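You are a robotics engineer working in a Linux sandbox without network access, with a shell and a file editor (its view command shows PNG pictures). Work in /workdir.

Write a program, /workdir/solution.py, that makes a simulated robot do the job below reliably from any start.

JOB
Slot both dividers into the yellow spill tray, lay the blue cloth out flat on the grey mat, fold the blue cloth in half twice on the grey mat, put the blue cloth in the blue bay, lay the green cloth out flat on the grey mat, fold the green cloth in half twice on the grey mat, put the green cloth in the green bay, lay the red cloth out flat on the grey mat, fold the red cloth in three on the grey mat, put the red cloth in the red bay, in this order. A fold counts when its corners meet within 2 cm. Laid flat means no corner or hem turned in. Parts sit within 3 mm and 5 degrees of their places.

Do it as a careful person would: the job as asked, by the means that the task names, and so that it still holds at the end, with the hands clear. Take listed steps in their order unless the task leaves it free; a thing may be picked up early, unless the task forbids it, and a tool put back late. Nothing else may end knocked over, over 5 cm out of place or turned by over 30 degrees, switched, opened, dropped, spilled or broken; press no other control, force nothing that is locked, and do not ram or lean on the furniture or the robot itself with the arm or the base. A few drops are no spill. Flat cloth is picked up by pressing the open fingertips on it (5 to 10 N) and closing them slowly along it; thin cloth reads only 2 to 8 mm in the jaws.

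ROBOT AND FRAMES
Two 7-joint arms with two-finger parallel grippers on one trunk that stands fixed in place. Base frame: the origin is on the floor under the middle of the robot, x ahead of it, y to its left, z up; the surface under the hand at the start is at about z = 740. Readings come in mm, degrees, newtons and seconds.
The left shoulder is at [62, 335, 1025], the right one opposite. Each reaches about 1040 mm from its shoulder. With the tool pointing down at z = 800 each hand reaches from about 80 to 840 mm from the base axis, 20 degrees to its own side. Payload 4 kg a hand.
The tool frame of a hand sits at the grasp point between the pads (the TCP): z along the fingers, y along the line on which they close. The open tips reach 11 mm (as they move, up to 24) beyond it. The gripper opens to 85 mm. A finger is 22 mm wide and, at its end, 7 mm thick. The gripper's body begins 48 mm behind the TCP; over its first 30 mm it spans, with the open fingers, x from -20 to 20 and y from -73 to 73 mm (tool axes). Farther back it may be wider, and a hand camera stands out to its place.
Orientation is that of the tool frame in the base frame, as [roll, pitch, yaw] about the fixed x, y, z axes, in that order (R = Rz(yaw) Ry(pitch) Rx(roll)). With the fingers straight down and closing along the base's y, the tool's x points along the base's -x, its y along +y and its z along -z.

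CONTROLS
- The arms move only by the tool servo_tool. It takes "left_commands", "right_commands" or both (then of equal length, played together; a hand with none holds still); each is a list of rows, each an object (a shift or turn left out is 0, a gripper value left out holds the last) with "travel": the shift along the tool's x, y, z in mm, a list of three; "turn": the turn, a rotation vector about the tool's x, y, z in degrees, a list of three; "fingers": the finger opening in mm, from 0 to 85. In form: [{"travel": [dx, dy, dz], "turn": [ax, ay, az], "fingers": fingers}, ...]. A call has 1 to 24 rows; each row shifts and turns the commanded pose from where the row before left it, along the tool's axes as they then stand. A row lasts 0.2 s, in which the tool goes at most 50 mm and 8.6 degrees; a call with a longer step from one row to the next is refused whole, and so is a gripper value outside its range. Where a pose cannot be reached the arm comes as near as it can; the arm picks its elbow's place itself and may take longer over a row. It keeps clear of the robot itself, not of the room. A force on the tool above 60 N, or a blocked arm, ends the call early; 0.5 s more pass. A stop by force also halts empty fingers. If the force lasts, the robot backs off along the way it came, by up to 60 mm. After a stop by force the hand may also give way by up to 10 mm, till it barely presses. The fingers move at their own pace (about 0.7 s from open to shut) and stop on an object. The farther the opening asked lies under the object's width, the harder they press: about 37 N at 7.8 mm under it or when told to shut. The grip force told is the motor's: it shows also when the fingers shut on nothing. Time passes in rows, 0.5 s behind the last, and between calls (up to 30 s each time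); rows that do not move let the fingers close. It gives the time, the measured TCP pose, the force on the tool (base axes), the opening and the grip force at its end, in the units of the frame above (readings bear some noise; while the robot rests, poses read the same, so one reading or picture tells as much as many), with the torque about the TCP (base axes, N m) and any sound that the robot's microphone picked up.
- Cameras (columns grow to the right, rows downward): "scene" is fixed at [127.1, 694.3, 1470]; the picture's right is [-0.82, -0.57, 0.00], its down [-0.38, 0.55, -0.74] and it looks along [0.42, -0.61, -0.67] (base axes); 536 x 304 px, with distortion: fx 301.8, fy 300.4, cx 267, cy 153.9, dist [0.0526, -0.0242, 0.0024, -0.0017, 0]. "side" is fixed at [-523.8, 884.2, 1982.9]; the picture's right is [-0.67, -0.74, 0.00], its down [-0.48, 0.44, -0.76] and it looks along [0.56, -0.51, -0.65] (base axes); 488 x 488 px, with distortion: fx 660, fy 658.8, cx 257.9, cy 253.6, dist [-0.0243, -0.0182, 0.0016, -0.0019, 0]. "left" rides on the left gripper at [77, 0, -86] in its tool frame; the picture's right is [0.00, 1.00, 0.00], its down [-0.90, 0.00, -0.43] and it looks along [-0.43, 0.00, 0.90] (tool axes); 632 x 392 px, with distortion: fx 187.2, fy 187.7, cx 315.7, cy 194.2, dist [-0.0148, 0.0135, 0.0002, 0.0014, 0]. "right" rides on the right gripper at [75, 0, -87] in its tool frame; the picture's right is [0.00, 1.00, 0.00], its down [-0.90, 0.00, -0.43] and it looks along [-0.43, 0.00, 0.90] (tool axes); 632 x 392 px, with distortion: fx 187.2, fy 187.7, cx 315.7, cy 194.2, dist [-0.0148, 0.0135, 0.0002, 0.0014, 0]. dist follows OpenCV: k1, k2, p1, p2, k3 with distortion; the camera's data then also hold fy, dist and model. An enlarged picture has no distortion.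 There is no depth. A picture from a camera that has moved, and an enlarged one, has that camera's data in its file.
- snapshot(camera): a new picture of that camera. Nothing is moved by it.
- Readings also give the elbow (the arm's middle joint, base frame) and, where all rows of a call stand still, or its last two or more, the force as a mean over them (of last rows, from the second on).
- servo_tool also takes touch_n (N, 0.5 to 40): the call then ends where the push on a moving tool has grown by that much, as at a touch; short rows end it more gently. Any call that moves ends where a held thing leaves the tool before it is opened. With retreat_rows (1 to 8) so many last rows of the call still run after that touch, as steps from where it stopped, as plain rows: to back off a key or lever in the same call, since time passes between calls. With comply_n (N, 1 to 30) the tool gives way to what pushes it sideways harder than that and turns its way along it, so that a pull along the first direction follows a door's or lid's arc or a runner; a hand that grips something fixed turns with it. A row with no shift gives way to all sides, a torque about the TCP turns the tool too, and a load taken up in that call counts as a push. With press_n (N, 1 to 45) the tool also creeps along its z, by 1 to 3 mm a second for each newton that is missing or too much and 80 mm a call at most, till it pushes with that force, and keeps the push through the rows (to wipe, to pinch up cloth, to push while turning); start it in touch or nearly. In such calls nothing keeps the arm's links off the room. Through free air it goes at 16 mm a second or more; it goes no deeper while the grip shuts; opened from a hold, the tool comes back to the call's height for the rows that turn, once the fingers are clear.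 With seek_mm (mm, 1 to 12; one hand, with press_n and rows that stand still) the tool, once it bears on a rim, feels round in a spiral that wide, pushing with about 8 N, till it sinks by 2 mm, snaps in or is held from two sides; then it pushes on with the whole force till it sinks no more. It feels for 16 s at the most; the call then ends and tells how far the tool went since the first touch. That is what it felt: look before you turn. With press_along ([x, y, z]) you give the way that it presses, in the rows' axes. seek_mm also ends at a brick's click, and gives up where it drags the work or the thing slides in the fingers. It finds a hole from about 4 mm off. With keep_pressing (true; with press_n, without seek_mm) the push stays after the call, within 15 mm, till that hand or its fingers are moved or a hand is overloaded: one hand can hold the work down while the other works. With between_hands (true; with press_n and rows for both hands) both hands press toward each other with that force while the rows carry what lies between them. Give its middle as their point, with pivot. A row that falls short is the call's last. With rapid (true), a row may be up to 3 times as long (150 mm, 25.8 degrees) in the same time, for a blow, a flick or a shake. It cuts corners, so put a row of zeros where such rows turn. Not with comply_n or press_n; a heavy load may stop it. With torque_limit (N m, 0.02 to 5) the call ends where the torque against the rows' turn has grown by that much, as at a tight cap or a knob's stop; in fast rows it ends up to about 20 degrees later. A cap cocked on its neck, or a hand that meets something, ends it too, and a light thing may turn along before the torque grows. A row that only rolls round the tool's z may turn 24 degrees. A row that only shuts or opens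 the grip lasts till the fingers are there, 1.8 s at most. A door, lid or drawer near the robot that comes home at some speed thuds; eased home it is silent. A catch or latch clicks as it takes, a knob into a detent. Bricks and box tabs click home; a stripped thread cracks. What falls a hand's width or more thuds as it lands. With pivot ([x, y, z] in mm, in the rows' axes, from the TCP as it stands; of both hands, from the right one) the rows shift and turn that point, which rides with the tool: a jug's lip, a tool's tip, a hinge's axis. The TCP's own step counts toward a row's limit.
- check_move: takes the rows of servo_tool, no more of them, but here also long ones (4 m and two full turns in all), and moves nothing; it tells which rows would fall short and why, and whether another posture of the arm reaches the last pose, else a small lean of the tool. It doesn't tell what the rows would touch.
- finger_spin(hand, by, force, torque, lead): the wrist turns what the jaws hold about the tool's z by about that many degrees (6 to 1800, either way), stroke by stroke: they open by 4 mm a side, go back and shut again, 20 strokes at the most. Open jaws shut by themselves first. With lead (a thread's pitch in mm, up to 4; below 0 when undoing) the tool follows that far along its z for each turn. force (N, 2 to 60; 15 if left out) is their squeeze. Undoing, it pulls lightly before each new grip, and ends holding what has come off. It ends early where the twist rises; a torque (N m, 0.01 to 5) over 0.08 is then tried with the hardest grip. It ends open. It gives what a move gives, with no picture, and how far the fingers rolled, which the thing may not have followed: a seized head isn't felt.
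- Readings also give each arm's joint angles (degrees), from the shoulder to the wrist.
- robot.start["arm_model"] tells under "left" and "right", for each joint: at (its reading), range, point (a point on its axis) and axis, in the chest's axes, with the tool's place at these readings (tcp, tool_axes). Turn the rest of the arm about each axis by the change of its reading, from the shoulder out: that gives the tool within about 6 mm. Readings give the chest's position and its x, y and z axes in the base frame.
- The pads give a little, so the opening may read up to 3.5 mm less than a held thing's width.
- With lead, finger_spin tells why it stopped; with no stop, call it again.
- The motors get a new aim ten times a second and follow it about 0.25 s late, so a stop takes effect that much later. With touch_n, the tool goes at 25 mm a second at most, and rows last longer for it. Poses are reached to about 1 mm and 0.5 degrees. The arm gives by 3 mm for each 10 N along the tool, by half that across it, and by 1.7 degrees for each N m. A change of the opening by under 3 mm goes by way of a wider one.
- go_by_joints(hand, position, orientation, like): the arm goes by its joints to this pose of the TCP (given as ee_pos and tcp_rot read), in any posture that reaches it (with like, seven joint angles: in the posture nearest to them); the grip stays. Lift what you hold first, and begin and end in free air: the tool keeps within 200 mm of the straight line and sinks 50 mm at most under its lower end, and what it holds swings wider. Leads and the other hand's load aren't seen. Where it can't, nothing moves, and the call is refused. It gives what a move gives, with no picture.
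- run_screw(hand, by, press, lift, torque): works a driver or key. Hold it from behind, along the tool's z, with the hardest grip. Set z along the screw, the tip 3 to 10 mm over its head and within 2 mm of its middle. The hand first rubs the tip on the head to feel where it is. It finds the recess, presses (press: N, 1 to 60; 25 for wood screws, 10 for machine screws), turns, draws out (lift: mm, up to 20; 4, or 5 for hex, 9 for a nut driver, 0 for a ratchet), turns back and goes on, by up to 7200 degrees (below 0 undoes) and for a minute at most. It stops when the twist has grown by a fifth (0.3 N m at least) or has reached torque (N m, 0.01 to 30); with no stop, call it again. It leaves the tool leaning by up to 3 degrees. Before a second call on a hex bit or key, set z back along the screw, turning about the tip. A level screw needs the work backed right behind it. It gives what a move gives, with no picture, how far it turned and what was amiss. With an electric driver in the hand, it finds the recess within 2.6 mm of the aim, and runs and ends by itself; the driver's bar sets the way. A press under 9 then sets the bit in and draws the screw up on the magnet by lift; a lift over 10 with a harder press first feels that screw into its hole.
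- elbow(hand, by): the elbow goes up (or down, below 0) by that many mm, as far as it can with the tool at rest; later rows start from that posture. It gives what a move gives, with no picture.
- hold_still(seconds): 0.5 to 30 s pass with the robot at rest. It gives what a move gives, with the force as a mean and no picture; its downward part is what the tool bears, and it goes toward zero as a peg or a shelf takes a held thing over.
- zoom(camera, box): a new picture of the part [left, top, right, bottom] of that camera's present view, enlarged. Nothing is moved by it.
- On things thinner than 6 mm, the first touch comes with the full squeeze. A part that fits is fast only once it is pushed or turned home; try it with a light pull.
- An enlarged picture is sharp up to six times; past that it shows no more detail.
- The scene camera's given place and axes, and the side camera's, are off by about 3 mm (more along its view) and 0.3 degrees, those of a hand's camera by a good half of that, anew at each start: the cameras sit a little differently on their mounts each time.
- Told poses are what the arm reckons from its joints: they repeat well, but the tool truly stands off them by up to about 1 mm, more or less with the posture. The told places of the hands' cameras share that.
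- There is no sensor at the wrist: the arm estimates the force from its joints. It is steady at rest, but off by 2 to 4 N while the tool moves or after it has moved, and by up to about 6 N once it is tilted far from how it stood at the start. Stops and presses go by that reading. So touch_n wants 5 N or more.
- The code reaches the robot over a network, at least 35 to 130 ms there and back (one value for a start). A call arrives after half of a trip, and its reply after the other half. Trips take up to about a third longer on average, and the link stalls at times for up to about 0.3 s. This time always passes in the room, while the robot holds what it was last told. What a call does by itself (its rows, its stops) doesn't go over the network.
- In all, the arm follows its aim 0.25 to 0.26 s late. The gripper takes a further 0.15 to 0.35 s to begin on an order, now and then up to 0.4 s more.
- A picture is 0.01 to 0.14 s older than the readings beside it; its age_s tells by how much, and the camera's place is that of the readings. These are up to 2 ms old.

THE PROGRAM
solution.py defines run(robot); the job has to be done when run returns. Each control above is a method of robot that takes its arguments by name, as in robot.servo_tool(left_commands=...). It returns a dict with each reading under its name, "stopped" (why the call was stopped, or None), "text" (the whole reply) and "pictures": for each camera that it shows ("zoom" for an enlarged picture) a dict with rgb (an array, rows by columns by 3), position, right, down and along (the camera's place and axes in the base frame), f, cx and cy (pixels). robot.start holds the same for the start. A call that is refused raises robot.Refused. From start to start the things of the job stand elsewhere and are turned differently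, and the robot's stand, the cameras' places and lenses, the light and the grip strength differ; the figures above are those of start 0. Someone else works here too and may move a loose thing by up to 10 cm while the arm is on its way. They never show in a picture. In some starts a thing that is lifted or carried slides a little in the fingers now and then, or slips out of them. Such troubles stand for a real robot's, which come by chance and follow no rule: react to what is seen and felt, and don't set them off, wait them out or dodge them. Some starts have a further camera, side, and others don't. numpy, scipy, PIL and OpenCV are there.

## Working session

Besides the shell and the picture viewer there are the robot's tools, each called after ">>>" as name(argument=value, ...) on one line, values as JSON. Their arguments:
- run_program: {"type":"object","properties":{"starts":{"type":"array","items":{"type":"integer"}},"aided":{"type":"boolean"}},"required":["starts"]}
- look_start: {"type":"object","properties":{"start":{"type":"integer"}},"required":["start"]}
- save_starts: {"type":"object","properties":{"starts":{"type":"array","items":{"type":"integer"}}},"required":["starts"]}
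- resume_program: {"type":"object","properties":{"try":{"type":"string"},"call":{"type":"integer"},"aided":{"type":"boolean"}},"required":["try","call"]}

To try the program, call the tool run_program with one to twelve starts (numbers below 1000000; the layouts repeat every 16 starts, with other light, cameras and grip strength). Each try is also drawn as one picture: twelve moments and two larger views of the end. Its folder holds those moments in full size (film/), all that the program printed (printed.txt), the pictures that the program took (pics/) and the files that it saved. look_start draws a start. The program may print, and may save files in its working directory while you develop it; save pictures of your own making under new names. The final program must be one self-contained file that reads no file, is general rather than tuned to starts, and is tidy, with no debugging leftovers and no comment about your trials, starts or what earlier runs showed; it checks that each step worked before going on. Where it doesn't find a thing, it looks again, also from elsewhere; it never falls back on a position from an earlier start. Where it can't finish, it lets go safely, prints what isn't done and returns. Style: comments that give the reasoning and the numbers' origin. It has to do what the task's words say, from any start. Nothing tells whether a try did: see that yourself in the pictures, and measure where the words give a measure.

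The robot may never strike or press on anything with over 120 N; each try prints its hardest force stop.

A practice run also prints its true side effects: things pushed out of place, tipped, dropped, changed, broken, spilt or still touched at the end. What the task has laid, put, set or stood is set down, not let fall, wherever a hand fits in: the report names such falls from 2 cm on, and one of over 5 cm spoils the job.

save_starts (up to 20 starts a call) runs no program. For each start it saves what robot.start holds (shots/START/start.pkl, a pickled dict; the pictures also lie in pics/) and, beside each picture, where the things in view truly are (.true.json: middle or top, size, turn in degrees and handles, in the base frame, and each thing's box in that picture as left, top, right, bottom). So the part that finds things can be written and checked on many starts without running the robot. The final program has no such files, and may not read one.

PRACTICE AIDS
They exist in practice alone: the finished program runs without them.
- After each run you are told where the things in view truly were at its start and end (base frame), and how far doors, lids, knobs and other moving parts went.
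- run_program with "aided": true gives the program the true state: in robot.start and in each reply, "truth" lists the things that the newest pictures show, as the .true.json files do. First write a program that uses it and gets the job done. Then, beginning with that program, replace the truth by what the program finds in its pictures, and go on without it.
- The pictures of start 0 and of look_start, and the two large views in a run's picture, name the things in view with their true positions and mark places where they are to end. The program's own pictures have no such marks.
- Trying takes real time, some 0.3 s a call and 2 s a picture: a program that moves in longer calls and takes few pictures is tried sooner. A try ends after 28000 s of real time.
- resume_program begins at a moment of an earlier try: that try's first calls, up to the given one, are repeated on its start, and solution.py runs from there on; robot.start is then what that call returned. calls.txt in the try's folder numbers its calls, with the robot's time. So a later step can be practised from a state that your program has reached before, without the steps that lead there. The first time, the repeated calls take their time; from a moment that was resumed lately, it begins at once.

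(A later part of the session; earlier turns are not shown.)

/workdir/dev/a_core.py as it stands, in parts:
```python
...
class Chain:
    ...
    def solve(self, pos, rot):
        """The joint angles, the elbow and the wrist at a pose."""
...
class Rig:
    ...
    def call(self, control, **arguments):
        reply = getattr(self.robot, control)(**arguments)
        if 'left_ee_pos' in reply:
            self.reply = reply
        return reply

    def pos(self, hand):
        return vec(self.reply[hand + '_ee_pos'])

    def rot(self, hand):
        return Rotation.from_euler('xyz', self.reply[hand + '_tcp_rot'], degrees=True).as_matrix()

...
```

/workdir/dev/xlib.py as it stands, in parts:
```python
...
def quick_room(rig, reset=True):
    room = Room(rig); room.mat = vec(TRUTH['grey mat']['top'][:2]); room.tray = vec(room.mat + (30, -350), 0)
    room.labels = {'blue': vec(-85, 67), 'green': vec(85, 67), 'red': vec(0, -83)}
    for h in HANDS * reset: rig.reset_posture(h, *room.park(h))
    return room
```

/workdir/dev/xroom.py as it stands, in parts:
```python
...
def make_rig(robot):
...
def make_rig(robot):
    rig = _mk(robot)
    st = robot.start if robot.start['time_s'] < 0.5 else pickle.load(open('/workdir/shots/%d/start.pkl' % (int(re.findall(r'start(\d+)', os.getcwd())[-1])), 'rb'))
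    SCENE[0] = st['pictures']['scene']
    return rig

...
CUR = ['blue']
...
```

```bash
cd /workdir; cat dev/xroom.py dev/xlib.py dev/dbg.py dev/xdiv.py dev/x16.py dev/x29.py dev/b.sh; cat dev/plans4.py
```

```text
def state(c, shape=None):
    K = tc(c); log('STATE', TRUTH[c + ' cloth']['lies_open'], TRUTH[c + ' cloth']['top_z'], 'edges', np.linalg.norm(K - np.roll(K, 1, 0), axis=1).round(), 'diag', round(norm(K[0] - K[2])), round(norm(K[1] - K[3])), K.astype(int).tolist())
    if shape: log('SEEN', round(shape.area), shape.sides.round(), shape.missing.round(), shape.quad.round().astype(int).tolist(), 'EXT', shape.extent(X).round())
def op(s):
    TAG[0] = s; log('OP', s)
def make_rig(robot):
    dev_start(robot)
    if robot.start['time_s'] < 0.5: return Rig(robot)
    class S: pass
    s = S(); s.start = pickle.load(open('/workdir/shots/%d/start.pkl' % int(re.findall(r'start(\d+)', os.getcwd())[-1]), 'rb'))
    rig = Rig(s); rig.robot, rig.reply = robot, robot.start
    for f in glob.glob('/workdir/shots/%d/pics/*.true.json' % int(re.findall(r'start(\d+)', os.getcwd())[-1])):
        for t in json.load(open(f))['things']: TRUTH.setdefault(t['name'], t)
    return rig
def variant():
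    n = 0
    while True:
        try: os.close(os.open('/tmp/var%d' % n, os.O_CREAT | os.O_EXCL)); return n
        except FileExistsError: n += 1

SIZES = CLOTHS
def hook(cls, name, before=None, after=None):
    f = getattr(cls, name)
    def g(self, *a, **k):
        if before: before(self, *a, **k)
        r = f(self, *a, **k)
        if after: after(self, r, *a, **k)
        return r
    setattr(cls, name, g)
hook(Cloth, 'look', after=lambda s, r, *a, **k: state(s.colour, r))
hook(Cloth, 'plan', after=lambda s, r, *a: log('PLAN', r and [(h, round(np.degrees(np.arccos(min(-p[0][1][2, 2], 1))))) for h, (g, p) in r[0].items()], r and [round(np.degrees(np.arccos(min(-p[-1][1][2, 2], 1)))) for h, (g, p) in r[0].items()]))
hook(Cloth, 'lay', before=lambda s, g, d, hem: op('lay%d%s%s' % (d, 'W' if hem else '', 'T' if g[0].width == 34 else '')))
hook(Cloth, 'drag_out', before=lambda s, *a: op('single'))
hook(Cloth, 'drape', before=lambda s, ch: op('foldA' if len(ch) > 1 else 'foldB'))
hook(Cloth, 'turn_over', before=lambda s, *a: op('foldC'))
hook(Cloth, 'deliver', before=lambda s, *a: op('stow'))
hook(Cloth, 'is_stowed', after=lambda s, r, sh: log('STOWED', r))
hook(Cloth, 'fetch', before=lambda s, sh: op('fetch'))
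hook(Room, 'check_tray', after=lambda s, r: log('CHECKTRAY', s.tray))
hook(Cloth, 'seen_in_tray', after=lambda s, r, *a: (state(s.colour, r), log('BAY', (tc(s.colour)[:, :2] - TRUTH[s.colour + ' bay']['top'][:2]).astype(int).tolist(), true('spill tray'))))
hook(Cloth, 'carry', after=lambda s, r, jobs, *a: intool(s.rig, s.colour, list(jobs)))

def peek(rig, name, point=None, radius=150, hands=()):
    """dev pictures: scene zoom round a point, and zooms of the fingertips"""
    old = TAG[0]; TAG[0] = name
    if point is not None:
        cam = SCENE[0]; uv = project(cam, np.vstack([ring(point, radius, point[2] - 40), ring(point, radius * .6, point[2] + 60)]))
        c = (uv.min(0) + uv.max(0)) / 2; hh = max(np.ptp(uv[:, 1]) / 2, np.ptp(uv[:, 0]) / 2 / 1.76); half = vec(hh * 1.76, hh)
        c = np.clip(c, half, vec(cam['rgb'].shape[1::-1]) - half)
        rig.call('zoom', camera='scene', box=np.round(vec(c - half, c + half)).astype(int).tolist())
    for h in hands:
        p = rig.pos(h) + 20 * rig.rot(h)[:, 2]
        rig.close_up(h, np.array([p + 55 * s * a for s in (1, -1) for a in rig.rot(h).T[:2]]))
    TAG[0] = old
SCENE = [None]
_mk = make_rig
def make_rig(robot):
    rig = _mk(robot)
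    st = robot.start if robot.start['time_s'] < 0.5 else pickle.load(open('/workdir/shots/%d/start.pkl' % (int(re.findall(r'start(\d+)', os.getcwd())[-1])), 'rb'))
    SCENE[0] = st['pictures']['scene']
    return rig

def profile(rig, room, point, toward, hand='left', radius=75, elev=22, dist=190, tag='prof'):
    """dev: low view looking along the heading `toward`; fingers below the view"""
    for el in (elev, elev + 8, elev + 16, elev + 24):
        d = vec(np.cos(np.radians(el)) * along(toward), -np.sin(np.radians(el)))
        for up in (0, 10, 20):
            rot = hand_down(toward + 180, 90 - el - 25 + up, toward) if up < 100 else None
            pos = point - dist * d - rot @ rig.mount[hand]['position']
            if rig.reaches(hand, pos, rot) and pos[2] > 775:
                rig.move({hand: [(pos + 80 * UP, rot), (pos, rot)]}, fingers=85)
                old = TAG[0]; TAG[0] = tag
                rig.close_up(hand, np.array([point + s * vec(radius * normal(along(toward)), 15) for s in (1, -1)])); TAG[0] = old
                rig.move({hand: (pos + 100 * UP, None)})
                return
    log('no profile')
def side_pose(rig, hand, point, toward, el=28, dist=300):
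    for e in (el, el + 8, el + 16, el + 24):
        d = vec(np.cos(np.radians(e)) * along(toward), -np.sin(np.radians(e)))
        for up in (5, -5, -15):
            for flip in (0, 180):
                rot = hand_down(toward + flip, 90 - e + (up if flip == 0 else -25 - up), toward)
                pos = point - dist * d - rot @ rig.mount[hand]['position']
                if rig.reaches(hand, pos, rot) and pos[2] > 790: return pos, rot
    raise Trouble('no side pose')
def shot(rig, hand, point, radius, tag):
    old = TAG[0]; TAG[0] = tag
    rig.close_up(hand, np.vstack([ring(point, radius, 741), point + 60 * UP])); TAG[0] = old

CUR = ['blue']
_call2 = Rig.call
def call3(self, control, **kw):
    r = _call2(self, control, **kw)
    if control == 'servo_tool' and CUR[0] and CUR[0] + ' cloth' in TRUTH: log('   K', tc(CUR[0]).astype(int).tolist())
    return r
Rig.call = call3
def profiles(rig, room, s, views, tag):
    """dev: low views of the lying cloth from the left/right"""
    for hand, toward in views:
        pts = s.outline; edge = pts[(pts @ along(toward)).argmin()]
        point = vec(s.centre + along(toward) * ((edge - s.centre) @ along(toward)), 748)
        try: pose = side_pose(rig, hand, point, toward, el=22, dist=280)
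        except Trouble: continue
        room.travel({hand: (pose[0] + 60 * UP, pose[1])}, {hand: 85}); rig.move({hand: pose})
        old = TAG[0]; TAG[0] = tag; r = np.ptp(pts @ normal(along(toward))) / 2 + 8
        rig.close_up(hand, np.array([point + k * vec(r * normal(along(toward)), 15) for k in (1, -1)])); TAG[0] = old
        rig.move({hand: (pose[0] + 100 * UP, None)})
PEEK = ['fold[234]', (1, -5, -2)]
def _pk(s, r, jobs, *a):
    pass
    if re.match(PEEK[0], TAG[0]) and len(a) > 1 and a[1] in PEEK[1]: peek(s.rig, 'ph%d' % a[1], hands=list(jobs))
hook(Cloth, 'carry', after=_pk)
hook(Cloth, 'stretch', after=lambda s, r, jobs, most: log('STRETCH', round(r), round(most), [round(norm(s.rig.force(h))) for h in jobs]))
hook(Cloth, 'pinch', after=lambda s, r, jobs, *a: log('PINCH', [s.rig.gap(h) for h in jobs] if r else 'miss', [round(np.linalg.norm(K0[0][:, :2] - g.point, axis=1).min()) for g, _ in jobs.values()], [int(np.linalg.norm(K0[0][:, :2] - g.point, axis=1).argmin()) for g, _ in jobs.values()]), before=lambda s, jobs, *a: K0.__setitem__(0, tc(s.colour)))
K0 = [None]; LIMIT = [1e9]
def _lim(s, *a):
    if s.rig.reply['time_s'] > LIMIT[0]: raise Trouble('time')
hook(Cloth, 'offers', before=_lim)
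hook(Cloth, 'plan', before=lambda s, *a: K0.append(time.process_time()), after=lambda s, *a: (time.process_time() - K0[-1] > 1) and log('SLOWPLAN', time.process_time() - K0[-1]))

hook(Cloth, 'carry', before=lambda s, jobs, *a: (len(a) == 2 and a[1] in (-4, -1) and a[0] > 20 or a == (25, 7, 11)) and log('REGRIP', [s.rig.gap(h) for h in jobs]))
hook(Cloth, 'work_jaws', after=lambda s, r, jobs, *a: log('GAPS', [s.rig.gap(h) for h in jobs]))
hook(Cloth, 'withdraw', before=lambda s, jobs, *a: log('ENDGAP', [s.rig.gap(h) for h in jobs]))
PEEK[0] = 'none'
hook(Cloth, 'is_quartered', after=lambda s, r, sh: log('QUART', r, sh.extent(X), round(sh.area / sh.extent(X).prod(), 2), round(sh.roughness(Y), 3)))
hook(Cloth, 'fits', after=lambda s, r, sh, side, *a: log('FITS', r, sh.extent(side), round(sh.area / sh.extent(side).prod(), 2)))
hook(Cloth, 'smooth_corner', before=lambda s, sh, c: op('smooth%d' % norm(sh.nearest(c) - c)))
def grasp_pose(rig, h, xy, closing, z, prefer=None):
    out = rig.outward(h, xy)
    prefer = out if prefer is None else prefer
    side = prefer + wrap(closing + 90 - prefer, 180)
    for lean in (0, 6, 12, 18, 24, 30):
        rot = hand_down(side, lean, out)
        pos = vec(xy, z) - 24 * rot[:, 2]
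        if rig.reaches(h, pos, rot): return pos, rot
    raise Trouble('reach')
def pinch(rig, spec, width=40, force=7, prefer={}, z=741, lean=None):
    G = {h: grasp_pose(rig, h, xy, c, z, prefer.get(h)) for h, (xy, c) in spec.items()}
    if lean:
        G = {h: (p + 24 * r[:, 2] - 24 * (tipped(*lean) @ r)[:, 2] + [0, 0, 11 * np.sin(np.radians(abs(lean[0])))], tipped(*lean) @ r) for h, (p, r) in G.items()}
    rig.move({h: [(vec(p[:2], max(830, min(rig.pos(h)[2], 880))), r), (p + [0, 0, 2], r)] for h, (p, r) in G.items()}, fingers=width)
    rig.set_fingers(spec, *[width] * 6, press_n=force)
    rig.play({h: [{'fingers': 0., 'travel': [0, 0, .01]}] + [{'travel': [0, 0, .01]}] * 4 for h in spec}, press_n=force)
def look(rig, c, X, half=190, h='left'):
    o = 'right' if h == 'left' else 'left'
    rig.move({h: rig.view_pose(h, X, 400, 0), o: (vec(X[0], X[1] - 280 * (1 if o == 'right' else -1), 930), hand_down(0))}, fingers=85)
    p = rig.close_up(h, ring(X, half, 741)); K = tc(c); log(c, K.tolist(), TRUTH[c + ' cloth']['lies_open'], TRUTH[c + ' cloth']['top_z'], 'edges', np.linalg.norm(K - np.roll(K, 1, 0), axis=1))
    return p
def intool(rig, c, hs):
    K = tc(c)
    log('   corner in tool', *['%s %s' % (h, rig.rot(h).T @ (K[np.argmin(np.linalg.norm(K - rig.pos(h), axis=1))] - rig.pos(h))) for h in hs])
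def startno(): return int(re.findall(r'\d+', os.getcwd())[-1])
def startno(): return int(re.findall(r'\d+', os.getcwd())[-1])
def quick_room(rig, reset=True):
    room = Room(rig); room.mat = vec(TRUTH['grey mat']['top'][:2]); room.tray = vec(room.mat + (30, -350), 0)
    room.labels = {'blue': vec(-85, 67), 'green': vec(85, 67), 'red': vec(0, -83)}
    for h in HANDS * reset: rig.reset_posture(h, *room.park(h))
    return room

# ======== DEV ONLY
import pickle, time, os, re, traceback, glob, json
np.set_printoptions(precision=1, suppress=True, linewidth=200)
TRUTH = {}; T0 = time.time(); NPIC = [0]; TAG = ['']
LOG = open('log.txt', 'w')
def log(*a):
    print('%4.0f' % (time.time() - T0), *a, file=LOG, flush=True)
_call = Rig.call
def call(self, control, **kw):
    r = _call(self, control, **kw)
    self.n = getattr(self, 'n', 0) + 1
    for t in r.get('truth') or []: TRUTH[t['name']] = t
    ex = [l for l in r['text'].split('\n') if not l.startswith(('left_', 'right_', 'chest', 'time_s', 'taken', 'stops so')) and 'joints allow' not in l and 'of its own' not in l and 'hardest press' not in l]
    if control in ('zoom', 'snapshot'):
        pic = list(r['pictures'].values())[0]
        pickle.dump(dict(pic=pic, truth=r.get('truth'), tag=TAG[0], reply={k: v for k, v in self.reply.items() if k not in ('pictures', 'text', 'truth')}), open('p%03d.pkl' % self.n, 'wb'))
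        log('#%d' % self.n, control, kw['camera'], TAG[0])
    else:
        hs = [h for h in HANDS if h + '_commands' in kw or kw.get('hand') == h]
        log('#%d' % self.n, 't=%.1f' % r['time_s'], {k: v for k, v in kw.items() if 'commands' not in k and k not in ('position', 'orientation', 'like')} or '', *['%s p=%s F=%s gap=%s q=%s' % (h[0].upper(), self.pos(h), self.force(h), self.gap(h), np.round(r[h + '_joint angles']).astype(int)) for h in hs], ('!! ' + ' | '.join(ex)) if ex else '')
    return r
Rig.call = call
def dev_start(robot):
    if 'arm_model' not in robot.start:
        log('resumed', list(robot.start))
    for t in robot.start.get('truth') or []: TRUTH[t['name']] = t
    log(os.getcwd())
def tc(c): return np.array(TRUTH[c + ' cloth']['own_corners'], float)
def true(name):
    d = TRUTH.get(name)
    return None if d is None else vec(d['centre'], d['yaw'], d['tilt'])
def rel(D):
    t, d = true('spill tray'), true(D.name)
    return 'rel %s yaw %.0f tilt %.0f tray %s' % (vec(d[:2] - t[:2] - D.slot, d[2] - 764), wrap(d[3] - t[3] - 90 - D.turn, 180), d[4], t[[0, 1, 3]])
hook(Room, 'find_tray', after=lambda s, r: log('DIV tray err', s.tray - true('spill tray')[[0, 1, 3]] - [0, 0, 90]))
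hook(Room, 'find_mat', after=lambda s, r: log('DIV mat err', s.mat - TRUTH['grey mat']['top'][:2], s.labels))
hook(Divider, 'locate', before=lambda s, *a: op('locate ' + s.name), after=lambda s, r, *a: log('DIV locate err', vec(r[:2] - true(s.name)[:2], wrap(r[2] - true(s.name)[3], 180)), true(s.name)))
hook(Divider, 'still_there', after=lambda s, r, *a: log('DIV there', r, true(s.name)))
hook(Divider, 'take', before=lambda s, *a: op('take'), after=lambda s, r, *a: log('DIV take', r, true(s.name)))
def _g(s, r):
    o = s.rig.pos('right') - s.rig.rot('right') @ s.in_hand[1].T @ s.in_hand[0]
    log('DIV gauge', r, 'hand', s.in_hand[0], 'pitch %.1f' % np.degrees(np.arcsin(s.in_hand[1][2, 0])), 'err', o + 20 * UP - true(s.name)[:3], 'tilt', true(s.name)[4])
hook(Divider, 'gauge', before=lambda s: op('gauge'), after=_g)
hook(Divider, 'insert', before=lambda s, a: op('insert'), after=lambda s, r, a: log('DIV insert', a, r, rel(s)))
hook(Divider, 'press_home', after=lambda s, r: log('DIV home', r, round(s.rig.pos('right')[2] - 60 - TIP - 784, 1), rel(s)))
hook(Divider, 'seen_in_tray', after=lambda s, r: log('DIV seen', r))
def dividers(rig, room):
    return [Divider(rig, room, 'long divider', 338, (0, -16), 0, 23, 2), Divider(rig, room, 'short divider', 163, (0, 68.5), -90, 0, 0)]
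def run(robot):
    rig = make_rig(robot); room = Room(rig); CUR[0] = None
    try:
        op('survey'); room.survey(); log('DIV trim', rig.trim['left'])
        for d in dividers(rig, room): d.slot_in()
        log('DIV DONE')
    except Trouble as e: log('DIV TROUBLE', e); print(e); return
    for c in CLOTHS:
        if rig.reply['time_s'] > 800: break
        op('begin ' + c); C = Cloth(rig, room, c); CUR[0] = c
        try: C.put_away()
        except Trouble as e: log('!! TROUBLE', e); print(e); break
    room.travel({})
def run(robot):
    rig = make_rig(robot); room = Room(rig); CUR[0] = None; n = startno()
    P['stow'] = 1 + n % 2
    try:
        op('survey'); room.survey()
        for d in dividers(rig, room): d.slot_in()
        log('DIV DONE')
    except Trouble as e: log('DIV TROUBLE', e); print(e); return
    LIMIT[0] = 520
    for c in ('red', 'blue'):
        if rig.reply['time_s'] > 420: break
        op('begin ' + c); C = Cloth(rig, room, c); CUR[0] = c
        try: C.put_away()
        except Trouble as e: log('!! TROUBLE', e); print(e); break
cd /workdir; cat dev/a_core.py dev/b_cloth_see.py dev/c_see.py dev/c_room.py dev/e_div.py dev/d_cloth.py dev/dbg.py dev/xlib.py dev/xroom.py dev/xdiv.py dev/$1.py > solution.py; (cd /tmp; python3 -c "exec(open('/workdir/solution.py').read())"); date
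exec(open('/workdir/dev/plans2.py').read().split('seen=set()')[0])
seen=set(); out=[]; P.update(eval(sys.argv[2]) if len(sys.argv)>2 else {})
L=lambda r:round(arc(-r[2,2]))
def pinch(self,jobs,*a):
    out.append(' '.join('%s%s q%d'%(h[0].upper(),[L(p[1]) for p in poses],min(rig.chain[h].solve(*p)[0][5] for p in poses)) for h,(g,poses) in jobs.items()).replace(', ',',')); return True
Rig.move=Rig.set_fingers=lambda *a,**k:None; Cloth.pinch=pinch; Cloth.iron=Cloth.carry=Cloth.withdraw=Cloth.set_down=lambda *a:None
def tr(name,f):
    out.clear(); t=time.time(); f(); print('  ',name,out[0] if out else 'NONE','%.1fs'%(time.time()-t) if time.time()-t>.7 else '')
for n in range(16):
    r=R(); r.start=pickle.load(open('/workdir/shots/%d/start.pkl'%n,'rb')); rig=Rig(r)
    T={t['name']:t for f in glob.glob('/workdir/shots/%d/pics/*.true.json'%n) for t in json.load(open(f))['things']}
    room=Room(rig); room.mat=m=vec(T['grey mat']['top'][:2]); room.tray=vec(room.mat+(30,-350),0)
    if tuple(m) in seen: continue
    seen.add(tuple(m)); print(m,n)
    room.labels={'blue':vec(-85,67),'green':vec(85,67),'red':vec(0,-83)}
    what=sys.argv[1]
    for c in ('blue','green'):
        C=Cloth(rig,room,c); C.look=lambda *a: rect(C.place-10*X*0,130,260); C.is_halved=lambda s:False; C.open_out=lambda *a:None
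        in_line=room.in_tray(room.labels[c])[0]+65; best=vec(np.clip(in_line,470,530 if m[1]>0 else 470),50); e=np.clip(best,m-(5,24),m+(130,24))
        if '1' in what: tr(c+' F1',lambda:C.fold_in_four(rect(m,260,260)))
        if '2' in what: tr(c+' F2',lambda:C.turn_over(rect(e-65*X,130,260),-Y,4))
        if 's' in what: tr(c+' stow',lambda:C.deliver(C.slide_in(rect(e-65*X+65*Y,130,130))))
    C=Cloth(rig,room,'red'); C.look=lambda *a: rect(m,10,10)
    if 'r' in what:
        tr('R1',lambda:C.fold_in_three(rect(m,260,300))); a=C.ahead
        cr=m+(150*Y if a[1]>0 else -85*Y)
        tr('R2',lambda:C.turn_over(rect(cr-103*a,260,206),-a,3))
        for P['stow'] in (1,2): tr('stow',lambda:C.deliver(C.slide_in(rect(cr-52*a,260,104))))
    if 'l' in what:
        for c,w,h in (('blue',260,260),('red',260,300)):
            C=Cloth(rig,room,c); s=rect(m,w,h)
            for k in range(4):
                a,b=s.quad[k],s.quad[(k+1)%4]; e=unit(b-a)
                tr('lay '+c,lambda:C.lay([hem_grip(p,normal(e)) for p in (a+15*e,b-15*e)],norm(b-a)-30,round(norm(b-a))))
```

```bash
cd /workdir; cat dev/b_cloth_see.py dev/e_div.py
```

```text
# ---------------------------------------------------------------- seeing cloth

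def tints(rgb):
    """Log colour ratios red/green and blue/green, with the cast of the white and grey surfaces taken out."""
    logs = np.log(cv2.GaussianBlur(rgb.astype(np.float32), (0, 0), 0.7) + 6)
    ratios = np.stack([logs[..., 0] - logs[..., 1], logs[..., 2] - logs[..., 1]], -1)
    plain = (np.abs(ratios) < 0.3).all(-1) & (rgb[..., 1] > 60) & (rgb.max(-1) < 250)
    return ratios - (np.median(ratios[plain], axis=0) if plain.sum() > 100 else 0)


def colour_strength(rgb, colour):
    """How strongly each pixel shows the colour: near 0 on table and mat, near 1 on the thing."""
    red, blue = np.moveaxis(tints(rgb), -1, 0)
    if colour == 'blue':
        return np.minimum((blue - red) / 1.1, np.minimum(-red / 0.45, blue / 0.25))
    if colour == 'green':
        return np.minimum(-red / 0.6, -blue / 0.35)
    if colour == 'red':
        return np.minimum(red / 0.85, (red + 2 * blue) / 0.6)
    return np.minimum(-blue / 0.8, (red + 0.3) / 0.3) * (red < -blue)


def resample(points, spacing):
    closed = np.vstack([points, points[:1]])
    run = vec(0, np.cumsum(np.linalg.norm(np.diff(closed, axis=0), axis=1)))
    at = np.linspace(0, run[-1], max(int(run[-1] / spacing), 8), endpoint=False)
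    return np.stack([np.interp(at, run, closed[:, k]) for k in (0, 1)], -1)


def fit_line(points):
    """Middle, direction (first point to last) and greatest deviation of the best line."""
    middle = points.mean(0)
    direction = np.linalg.svd(points - middle, full_matrices=False)[2][0]
    direction = direction * np.sign(direction @ (points[-1] - points[0]) + 1e-9)
    return middle, direction, np.abs((points - middle) @ normal(direction)).max()


def crossing(p, u, q, v):
    return p + u * ((q - p) @ normal(v)) / (u @ normal(v) + 1e-12)


class Shape:
    """A cloth's outline on the table: points 1 mm apart, counter-clockwise seen from above."""

    def __init__(self, plan, mask, mat):
        self.plan, self.mask = plan, mask
        contour = max(cv2.findContours(mask.astype(np.uint8), cv2.RETR_EXTERNAL, cv2.CHAIN_APPROX_NONE)[0], key=len)
        points = ndimage.gaussian_filter1d(plan.to_mm(contour[:, 0]), 1.2, axis=0, mode='wrap')
        area = cv2.contourArea(points.astype(np.float32), True)
        self.outline = resample(points if area > 0 else points[::-1], 1.)
        self.area = abs(area)
        self.centre = plan.xy[mask].mean(0)
        tangent = np.roll(self.outline, -6, 0) - np.roll(self.outline, 6, 0)
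        self.inward = np.stack([-tangent[:, 1], tangent[:, 0]], -1) / (np.linalg.norm(tangent, axis=1)[:, None] + 1e-9)
        self.shadow = self._shadow(mat)
        self.whole = plan.seen[ndimage.binary_dilation(mask, iterations=3)].all()
        self.corners = self._corners()
        self.quad = self._quad()
        self.sides = np.linalg.norm(np.roll(self.quad, -1, 0) - self.quad, axis=1)
        self.missing = np.linalg.norm(self.outline - self.quad[:, None], axis=2).min(1)

    def brightness(self, grid):
        return sample(self.plan.pic, np.dstack([grid, np.full(grid.shape[:2], self.plan.z)]))[0].astype(float).sum(-1) + 1

    def _shadow(self, mat):
        """How much darker the ground is just beside the outline than 15 mm out. A single layer
        lying flat casts next to no shadow; a fold stands some mm high and does."""
        off_mat = (np.abs(self.plan.xy - mat[:2]) - MAT / 2).max(-1)
        grey = self.plan.rgb.astype(float).sum(-1) + 1
        free = self.plan.seen & (ndimage.distance_transform_edt(~self.mask) * self.plan.cell > 12)
        inside, outside = (grey[free & (np.abs(off_mat - d) < 4)] for d in (-9, 9))
        darker = np.median(inside) / np.median(outside) if min(len(inside), len(outside)) > 200 else 1.
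        grid = self.outline[:, None] - vec(2.5, 3.5, 4.5, 14, 16, 18)[:, None] * self.inward[:, None]
        off_mat = (np.abs(grid - mat[:2]) - MAT / 2).max(-1)
        grey = self.brightness(grid) / np.where(off_mat < 0, darker, 1)
        shadow = 1 - grey[:, :3].mean(1) / np.median(grey[:, 3:], axis=1)
        # At the mat's border the ground's own brightness is in doubt.
        shadow[(np.abs(off_mat[:, [1, 4]]) < 4).any(1)] = 0.04
        return ndimage.median_filter(shadow, 21, mode='wrap')

    def span(self, index, start, end):
        return np.arange(index + start, index + end, np.sign(end - start)) % len(self.outline)

    def bend(self, reach):
        before, after = self.outline - np.roll(self.outline, reach, 0), np.roll(self.outline, -reach, 0) - self.outline
        return np.degrees(np.arctan2(before[:, 0] * after[:, 1] - before[:, 1] * after[:, 0], (before * after).sum(1)))

    def _corners(self):
        """The outline's convex corners. The cloth's own are sharp right angles that cast no shadow;
        where a fold meets a hem, one side has a shadow or the angle is another."""
        bend = self.bend(8)
        turning = bend + self.bend(4)
        found = []
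        for i in np.flatnonzero((turning == ndimage.maximum_filter1d(turning, 21, mode='wrap')) & (bend > 28)):
            (p, u, _), (q, v, _) = (fit_line(self.outline[self.span(i, 3 * w, 22 * w)]) for w in (-1, 1))
            tip = crossing(p, u, q, v)
            if norm(tip - self.outline[i]) > 12:
                tip = self.outline[i]
            angle = np.degrees(np.arccos(np.clip(u @ v, -1, 1)))
            blunt = np.linalg.norm(self.outline[self.span(i, -6, 7)] - tip, axis=1).min()
            shadow = max(self.shadow[(i + 17 * w) % len(bend)] for w in (-1, 1))
            hems = {}
            for w in (-1, 1):
                way = self.span(i, 12 * w, 330 * w)
                ends = (np.abs(bend[way]) > 24) | (self.shadow[way] > 0.16)
                hems[w] = 12 + int(np.argmax(ends) if ends.any() else len(way))
            doubt = max(abs(angle - 91) / 12, shadow / 0.1, blunt / 2.5, 22 / min(hems.values()))
            found.append(dict(index=i, tip=tip, sides={-1: u, 1: v}, angle=angle, hems=hems, doubt=doubt))
        return found

    def straights(self):
        """The nearly straight stretches of the outline, as (first index, length, the inner angles at both ends)."""
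        count, found = len(self.outline), []
        for start, end in itertools.permutations([c['index'] for c in self.corners], 2):
            length = (end - start) % count
            if 130 < length < count / 2:
                _, direction, bow = fit_line(self.outline[self.span(start, 12, length - 12)])
                beyond = (self.outline[(start - 45) % count] - self.outline[start], self.outline[(end + 45) % count] - self.outline[end])
                if bow < 9 and norm(self.outline[end] - self.outline[start]) > length - 14:
                    found.append((start, length, [abs(wrap(heading(v) - heading(w * direction))) for v, w in zip(beyond, (1, -1))]))
        return found

    def _quad(self):
        """The four-sided figure that the middle parts of the outline's sides span, counter-clockwise."""
        quad = cv2.boxPoints(cv2.minAreaRect(self.outline.astype(np.float32))).astype(float)
        quad = quad if cv2.contourArea(quad.astype(np.float32), True) > 0 else quad[::-1]
        lines = []
        for a, b in zip(quad, np.roll(quad, -1, 0)):
            run, depth = (self.outline - a) @ unit(b - a) / norm(b - a), (self.outline - a) @ normal(unit(b - a))
            points = self.outline[(np.abs(run - 0.5) < 0.38) & (depth < 30) & (self.inward @ normal(unit(b - a)) > 0.7)]
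            if len(points) < 20:
                return quad
            line = cv2.fitLine(points.astype(np.float32), cv2.DIST_HUBER, 1., 0.01, 0.01)[:, 0].astype(float)
            lines.append((line[2:], line[:2]))
        return np.array([crossing(*lines[k - 1], *lines[k]) for k in range(4)])

    def edge(self, direction):
        """The quad's corners, beginning with the two of the side that faces this way."""
        return np.roll(self.quad, -int(np.argmax((self.quad + np.roll(self.quad, -1, 0)) @ direction)), 0)

    def nearest(self, point):
        return self.outline[np.linalg.norm(self.outline - point, axis=1).argmin()]

    def tips(self, direction):
        """Like edge, but the outline's own outermost points toward those corners."""
        a, b, c, d = self.edge(direction)
        u, v = unit(b + c - a - d), unit(c + d - a - b)
        return [self.outline[(self.outline @ way).argmax()] for way in (-u - v, u - v, u + v, v - u)]

    def roughness(self, direction):
        """The greatest contrast of fine detail on the top, leaving out the rims and the hem that faces this way."""
        a, b, c, d = self.edge(direction)
        u = np.linspace(12 / norm(b - a), 1 - 12 / norm(b - a), 100)[:, None, None]
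        v = np.linspace(38 / norm(d - a), 1 - 22 / norm(d - a), 80)[:, None]
        light = ndimage.gaussian_filter(np.log(self.brightness((a + u * (b - a)) * (1 - v) + (d + u * (c - d)) * v)), 1)
        return np.percentile(np.abs(light - ndimage.gaussian_filter(light, 6)), 99.5)

    def middle_of_edge(self, direction):
        """The middle of the outline's side that faces this way, and its counter-clockwise direction."""
        a, b = self.edge(direction)[:2]
        middle, e = (a + b) / 2, unit(b - a)
        run, depth = (self.outline - middle) @ e, (self.outline - middle) @ normal(e)
        near = (np.abs(run) < 38) & (np.abs(depth) < 30)
        return middle + normal(e) * (np.median(depth[near]) if near.any() else 0), e

    def extent(self, direction):
        """How far the outline spans along the side that faces this way, and square to it."""
        a, b = self.edge(direction)[:2]
        return np.ptp(self.outline @ np.column_stack([unit(b - a), normal(unit(b - a))]), axis=0)


def find_cloth(pic, colour, centre, mat, keep_out=None):
    """The largest patch of the colour round the centre, or None. keep_out masks places by their xy."""
    plan = Plan(pic, centre[:2] - 300, centre[:2] + 300, centre[2], 0.5)
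    mask = (plan.map(colour_strength(pic['rgb'], colour)) > 0.42) & plan.seen
    if keep_out is not None:
        mask &= ~keep_out(plan.xy)
    mask = cv2.morphologyEx(mask.astype(np.uint8), cv2.MORPH_CLOSE, np.ones((5, 5)))
    labels, count = ndimage.label(ndimage.binary_fill_holes(mask))
    if not count:
        return None
    sizes = np.bincount(labels.ravel())[1:] * plan.cell ** 2
    # Even a tight heap covers a tenth of the cloth's area.
    return Shape(plan, labels == sizes.argmax() + 1, mat) if sizes.max() > 6000 else None


# ---------------------------------------------------------------- dividers

class Divider:
    """A plate that stands on its edge. Its own frame has its origin in the middle of the lower
    edge, x along it and z up. The right hand holds it from above, the camera toward +x."""

    def __init__(self, rig, room, name, length, slot, turn, hold, dip):
        self.rig, self.room, self.name, self.length = rig, room, name, length
        self.slot, self.turn, self.hold, self.dip = vec(slot), turn, hold, dip
        self.in_hand = None

    def locate(self, near):
        rig, room = self.rig, self.room
        for place in room.search(lambda pic: spot_divider(pic, self.length, room.over_tray), near):
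            room.present('right', rig.view_pose('right', vec(place[:2], TABLE + HIGH), 300, 0))
            pic = rig.close_up('right', block(place, vec(self.length + 60, 60, HIGH), TABLE))
            place, share = fit_divider(pic, self.length, place, TABLE + 2)
            if share > 0.3:
                return place
        raise Trouble('the %s is not to be seen' % self.name)

    def still_there(self, place):
        """From right above: whether the upper edge shows as a dark line where it is expected."""
        pic = self.rig.wide_view('right')
        e = along(place[2])
        grid = place[:2] + np.arange(-0.45, 0.45, 0.01)[:, None, None] * self.length * e + np.arange(-24, 25)[:, None] * normal(e)
        dark, seen = sample(pic, np.dstack([grid, np.full(grid.shape[:2], TABLE + 2 + HIGH)]), darkness(pic))
        line = dark[:, 20:29].max(1) - dark.min(1)
        return np.mean(line[seen.all(1)] > 0.35) > 0.8

    def take(self, place, check=True):
        """Grip it with the fingertips 13 mm above the table, lift it over the other divider, and bring it above the tray."""
        rig, room = self.rig, self.room
        # Far off, the hand has to lean; the plate then tips with the closing fingers.
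        for lean, side in itertools.product(range(0, 40, 4), sorted((place[2], place[2] + 180), key=lambda s: abs(wrap(s - 60)))):
            rot = hand_down(side, lean, wrap(side + 90, 180))
            pos = vec(place[:2] - self.hold * along(side), TABLE + 13) - TIP * rot[:, 2]
            if rig.reaches('right', pos + 65 * UP, rot):
                break
        else:
            raise Trouble('the %s is out of reach' % self.name)
        above = pos - 60 * rot[:, 2] + 5 * UP if lean < 10 else pos + vec(20 * -rot[:2, 2], 62)
        room.travel({'right': (above, rot)}, {'right': 22})
        if check and not self.still_there(place):
            return False
        if not rig.move({'right': (pos, rot)}, step=10, touch_n=10):
            rig.set_fingers(['right'], 0)
            if self.holding():
                height = FLOOR + HIGH + 20 + 13 + TIP
                waypoint = vec(room.in_tray(vec(130, -30)), height)
                rig.follow({'right': [(vec(pos[:2], height), rot), (waypoint, hand_down(side)), self.show_pose()]}, 25)
                return self.holding()
        rig.set_fingers(['right'], 22)
        rig.move({'right': (above, rot)})
        return False

    def holding(self):
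        return 2 < self.rig.gap('right') < 7

    def show_pose(self):
        """Lengthwise above the tray's right half, 12 mm over the height of a slotted divider."""
        return vec(self.room.in_tray(vec(-self.hold, -60)), FLOOR + HIGH + 12 + 13 + TIP), hand_down(self.room.tray[2])

    def gauge(self):
        """See from the side how it sits in the fingers, where it can slide and tip in its own plane.
        The tray in the same picture makes up for that camera's error. Tells whether the tray is where it was."""
        rig, room = self.rig, self.room
        rig.move({'right': self.show_pose()}, step=25)
        pos, rot = rig.pos('right'), rig.rot('right')
        for elevation in (35, 45, 28):
            rig.move({'left': rig.side_view('left', vec(room.tray[:2], RIM + 20), -90, elevation, 400)}, fingers={'left': 85})
            pic = rig.close_up('left', block(room.tray, vec(TRAY + 20, 110), TABLE))
            seen, share = fit_tray(pic, room.tray)
            error = vec(seen[:2] - room.tray[:2], seen[3])
            settled = share > 0.4 and norm(error) < 16 and abs(seen[2] - room.tray[2]) < 1
            found = fit_held_divider(dict(pic, position=pic['position'] - error * settled), self.length, pos, rot)
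            if found:
                origin, axes = found
                self.in_hand = axes.T @ (pos - origin), axes.T @ rot
                rig.move({'left': room.park('left')})
                return settled
        raise Trouble('the %s is not to be seen in the hand' % self.name)

    def tool_pose(self, forward, aside, z, dip):
        """The hand's pose with the plate shifted from its slots, its lower edge at z and its front end dipped."""
        axes = turn_about(UP, self.room.tray[2] + self.turn)
        origin = vec(self.room.in_tray(self.slot), z) + axes @ vec(forward, aside, 0)
        axes = axes @ turn_about([0, 1, 0], dip)
        return origin + axes @ self.in_hand[0], axes @ self.in_hand[1]

    def insert(self, aside):
        """The plate has 1 mm of play at each end, and the slots' chamfers only guide it sideways. So the
        front end goes in first, a little short, and is pushed to the back of its slot; then the rear end is clear."""
        rig = self.rig
        level = RIM + 2.5 - self.length / 2 * np.radians(self.dip)
        rig.move({'right': self.tool_pose(-2.5, aside, FLOOR + HIGH + 10, self.dip)}, step=25)
        way = [self.tool_pose(forward, aside, z, dip) for forward, z, dip in (
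            (-2.5, level, self.dip), (3, level, self.dip), (3, level - 9, self.dip), (2.5, level - 16, 0), (2.5, FLOOR - 1, 0))]
        rig.move({'right': way}, step=4, touch_n=12)
        if rig.pos('right')[2] < way[-1][0][2] + 7:
            rig.set_fingers(['right'], 22)
            rig.move({'right': (rig.pos('right') + 60 * UP, None)})
            return True
        rig.move({'right': (vec(rig.pos('right')[:2], self.show_pose()[0][2]), None)}, step=12)
        return False

    def press_home(self):
        """Push on the upper edge with the shut fingers. The height at which they stop tells whether it is down."""
        rig = self.rig
        side = self.room.tray[2] + self.turn
        point = self.room.in_tray(self.slot) + 2.5 * along(side) - min(self.hold, 25) * along(side)
        rig.move({'right': (vec(point, FLOOR + HIGH + TIP + 25), hand_down(side))}, fingers=0)
        touched = rig.move({'right': (vec(point, FLOOR + HIGH + TIP - 8), None)}, step=3, touch_n=12)
        above = rig.pos('right')[2] - TIP - FLOOR - HIGH
        rig.move({'right': (rig.pos('right') + 60 * UP, None)})
        return bool(touched) and above < 2.5

    def seen_in_tray(self):
        """Its (x, y, heading) if it stands about in its slots, and whether it is truly in them."""
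        pic, tray = self.room.find_tray()
        slot = vec(self.room.in_tray(self.slot, tray), tray[2] + self.turn)
        place, share = fit_outline(pic, 1 - yellowness(pic), lambda p: block(p, vec(self.length, THICK, HIGH), FLOOR), slot, (14, 4, 2))
        if share < 0.4:
            return None, False
        aside = (place - slot)[:2] @ normal(along(slot[2]))
        return place + self.room.tray - tray, abs(aside) + self.length / 2 * abs(np.radians(place[2] - slot[2])) < 3

    def slot_in(self):
        room, place = self.room, None
        for aside in (0, 0, 0, 0, 1.5, -1.5, 0, 3, -3):
            if self.holding():
                room.find_tray()
            elif not (self.take(self.locate(room.in_tray(vec(290, 90)))) if place is None else self.take(place, False)):
                place = None
                continue
            if not self.gauge():
                room.find_tray()
                self.gauge()
            if self.insert(aside):
                down = self.press_home()
                place, between = self.seen_in_tray()
                if down and between:
                    return
        raise Trouble('the %s does not go into its slots' % self.name)
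```

```bash
cd /workdir; nproc; cat > dev/x30.py <<'E'
def run(robot):
    rig = make_rig(robot); room = quick_room(rig); CUR[0] = None
    for h, bys in (('left', (-150, 400, 50, -20, 30, -500, 1000)), ('right', (-30, 100))):
        for by in bys:
            try:
                r = rig.call('elbow', hand=h, by=by); print(h, by, r['time_s'], r[h + '_elbow'], np.round(r[h + '_joint angles']), rig.chain[h].solve(rig.pos(h), rig.rot(h))[1], r['stopped'], r['text'][:150].replace('\n', ' '))
            except robot.Refused as e: print('refused', by, e)
E
bash dev/b.sh x30
```

```text
2
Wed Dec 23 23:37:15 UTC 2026
```

>>> run_program(starts=[0], aided=true)

```text
start 0: the program ran to its end; ended at 36 s after 11 calls; force stops 0; side effects: none; picture: runs/050_start0/film.png
truly, at the start (base frame, mm): long divider middle [787.0, -132.0, 760.0], turned -90.0 degrees; short divider middle [673.0, -217.0, 765.0], turned -84.0 degrees; blue cloth middle [387.0, 435.0, 757.0], its own corners [[378.0, 500.0, 741.0], [314.0, 404.0, 743.0], [398.0, 325.0, 743.0], [471.0, 517.0, 741.0]], 36% lying open; grey mat top [425.0, 60.0, 741.0], turned -90.0 degrees; blue bay top [369.0, -222.0, 744.0], turned -90.0 degrees; green cloth middle [704.0, 400.0, 755.0], its own corners [[713.0, 438.0, 741.0], [775.0, 392.0, 741.0], [700.0, 462.0, 773.0], [620.0, 463.0, 741.0]], 26% lying open; green bay top [540.0, -222.0, 744.0], turned -90.0 degrees; red cloth middle [686.0, 115.0, 758.0], its own corners [[669.0, 129.0, 741.0], [765.0, 20.0, 742.0], [666.0, 57.0, 781.0], [664.0, 231.0, 742.0]], 27% lying open; red bay top [455.0, -374.0, 744.0], turned -90.0 degrees; spill tray middle [455.0, -290.0, 757.0], turned -90.0 degrees; divider stand middle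 [694.0, -214.0, 748.0], turned -84.0 degrees
truly, at the end (base frame, mm): long divider middle [787.0, -132.0, 760.0], turned -90.0 degrees; short divider middle [673.0, -217.0, 765.0], turned -84.0 degrees; blue cloth middle [387.0, 435.0, 757.0], its own corners [[378.0, 500.0, 741.0], [314.0, 404.0, 743.0], [398.0, 325.0, 743.0], [471.0, 517.0, 741.0]], 36% lying open; grey mat top [425.0, 60.0, 741.0], turned -90.0 degrees; blue bay top [369.0, -222.0, 744.0], turned -90.0 degrees; green cloth middle [704.0, 400.0, 755.0], its own corners [[713.0, 438.0, 741.0], [775.0, 392.0, 741.0], [700.0, 462.0, 773.0], [620.0, 463.0, 741.0]], 26% lying open; green bay top [540.0, -222.0, 744.0], turned -90.0 degrees; red cloth middle [686.0, 115.0, 758.0], its own corners [[669.0, 129.0, 741.0], [765.0, 20.0, 742.0], [666.0, 57.0, 781.0], [664.0, 231.0, 742.0]], 27% lying open; red bay top [455.0, -374.0, 744.0], turned -90.0 degrees; spill tray middle [455.0, -290.0, 757.0], turned -90.0 degrees; divider stand middle [694.0, -214.0, 748.0], turned -84.0 degrees
left -150 21.1 [204.0, 630.0, 1282.9] [-62.  53. -98. 106.  52.  86. -46.] [ 157.9  349.4 1433.7] None time_s: 21.1 left_ee_pos: [420.2, 399.8, 959.7] left_tcp_rot: [179.7, 0.1, 0.2] left_contact_force: [-1.0, 0.5, 1.1] left_torque: [0.04, -0.05, 0.12] 
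left 400 24.0 [149.2, 411.1, 1428.0] [-39.  17. -35. 107.  11.  60.  -1.] [ 157.7  349.1 1433.8] None time_s: 24.0 left_ee_pos: [419.7, 399.7, 959.9] left_tcp_rot: [179.9, 0.2, 0.0] left_contact_force: [-0.8, -0.3, -0.4] left_torque: [0.07, -0.1, -0.03
left 50 25.9 [156.0, 356.2, 1434.2] [-12.  14.  -1. 108.   0.  59.  11.] [ 157.1  349.  1434. ] None time_s: 25.9 left_ee_pos: [419.6, 399.8, 960.0] left_tcp_rot: [179.9, 0.1, 0.1] left_contact_force: [-1.6, 0.4, 1.1] left_torque: [0.14, -0.49, 0.0] l
left -20 28.4 [148.1, 447.0, 1419.1] [-50.  21. -51. 107.  18.  61.  -8.] [ 157.2  348.9 1433.9] None time_s: 28.4 left_ee_pos: [419.9, 399.9, 960.2] left_tcp_rot: [180.0, 0.1, 0.0] left_contact_force: [-2.6, 1.3, 1.7] left_torque: [-0.06, -0.43, -0.01
left 30 30.9 [155.9, 355.0, 1434.0] [-12.  14.  -0. 108.   0.  59.  11.] [ 157.1  348.9 1434. ] None time_s: 30.9 left_ee_pos: [419.8, 399.8, 960.2] left_tcp_rot: [180.0, 0.1, 0.0] left_contact_force: [-1.1, 1.2, 1.3] left_torque: [0.01, -0.17, 0.1] l
refused -500 -500 is not a number from -400 to 400
refused 1000 1000 is not a number from -400 to 400
right -30 33.9 [176.8, -464.8, 1405.9] [-46.  26. -66. 108.  26.  64. -29.] [ 153.5 -327.3 1435.1] None time_s: 33.9 left_ee_pos: [419.8, 399.9, 960.0] left_tcp_rot: [180.0, 0.1, 0.0] left_contact_force: [-3.0, 1.6, -0.3] left_torque: [-0.1, -0.38, 0.18]
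right 100 35.9 [157.0, -378.1, 1431.0] [-23.  15. -30. 108.   9.  59. -11.] [ 153.4 -327.3 1435.1] None time_s: 35.9 left_ee_pos: [419.8, 399.9, 960.1] left_tcp_rot: [180.0, 0.1, 0.0] left_contact_force: [-2.0, 0.9, 1.5] left_torque: [-0.03, -0.14, 0.01]
```

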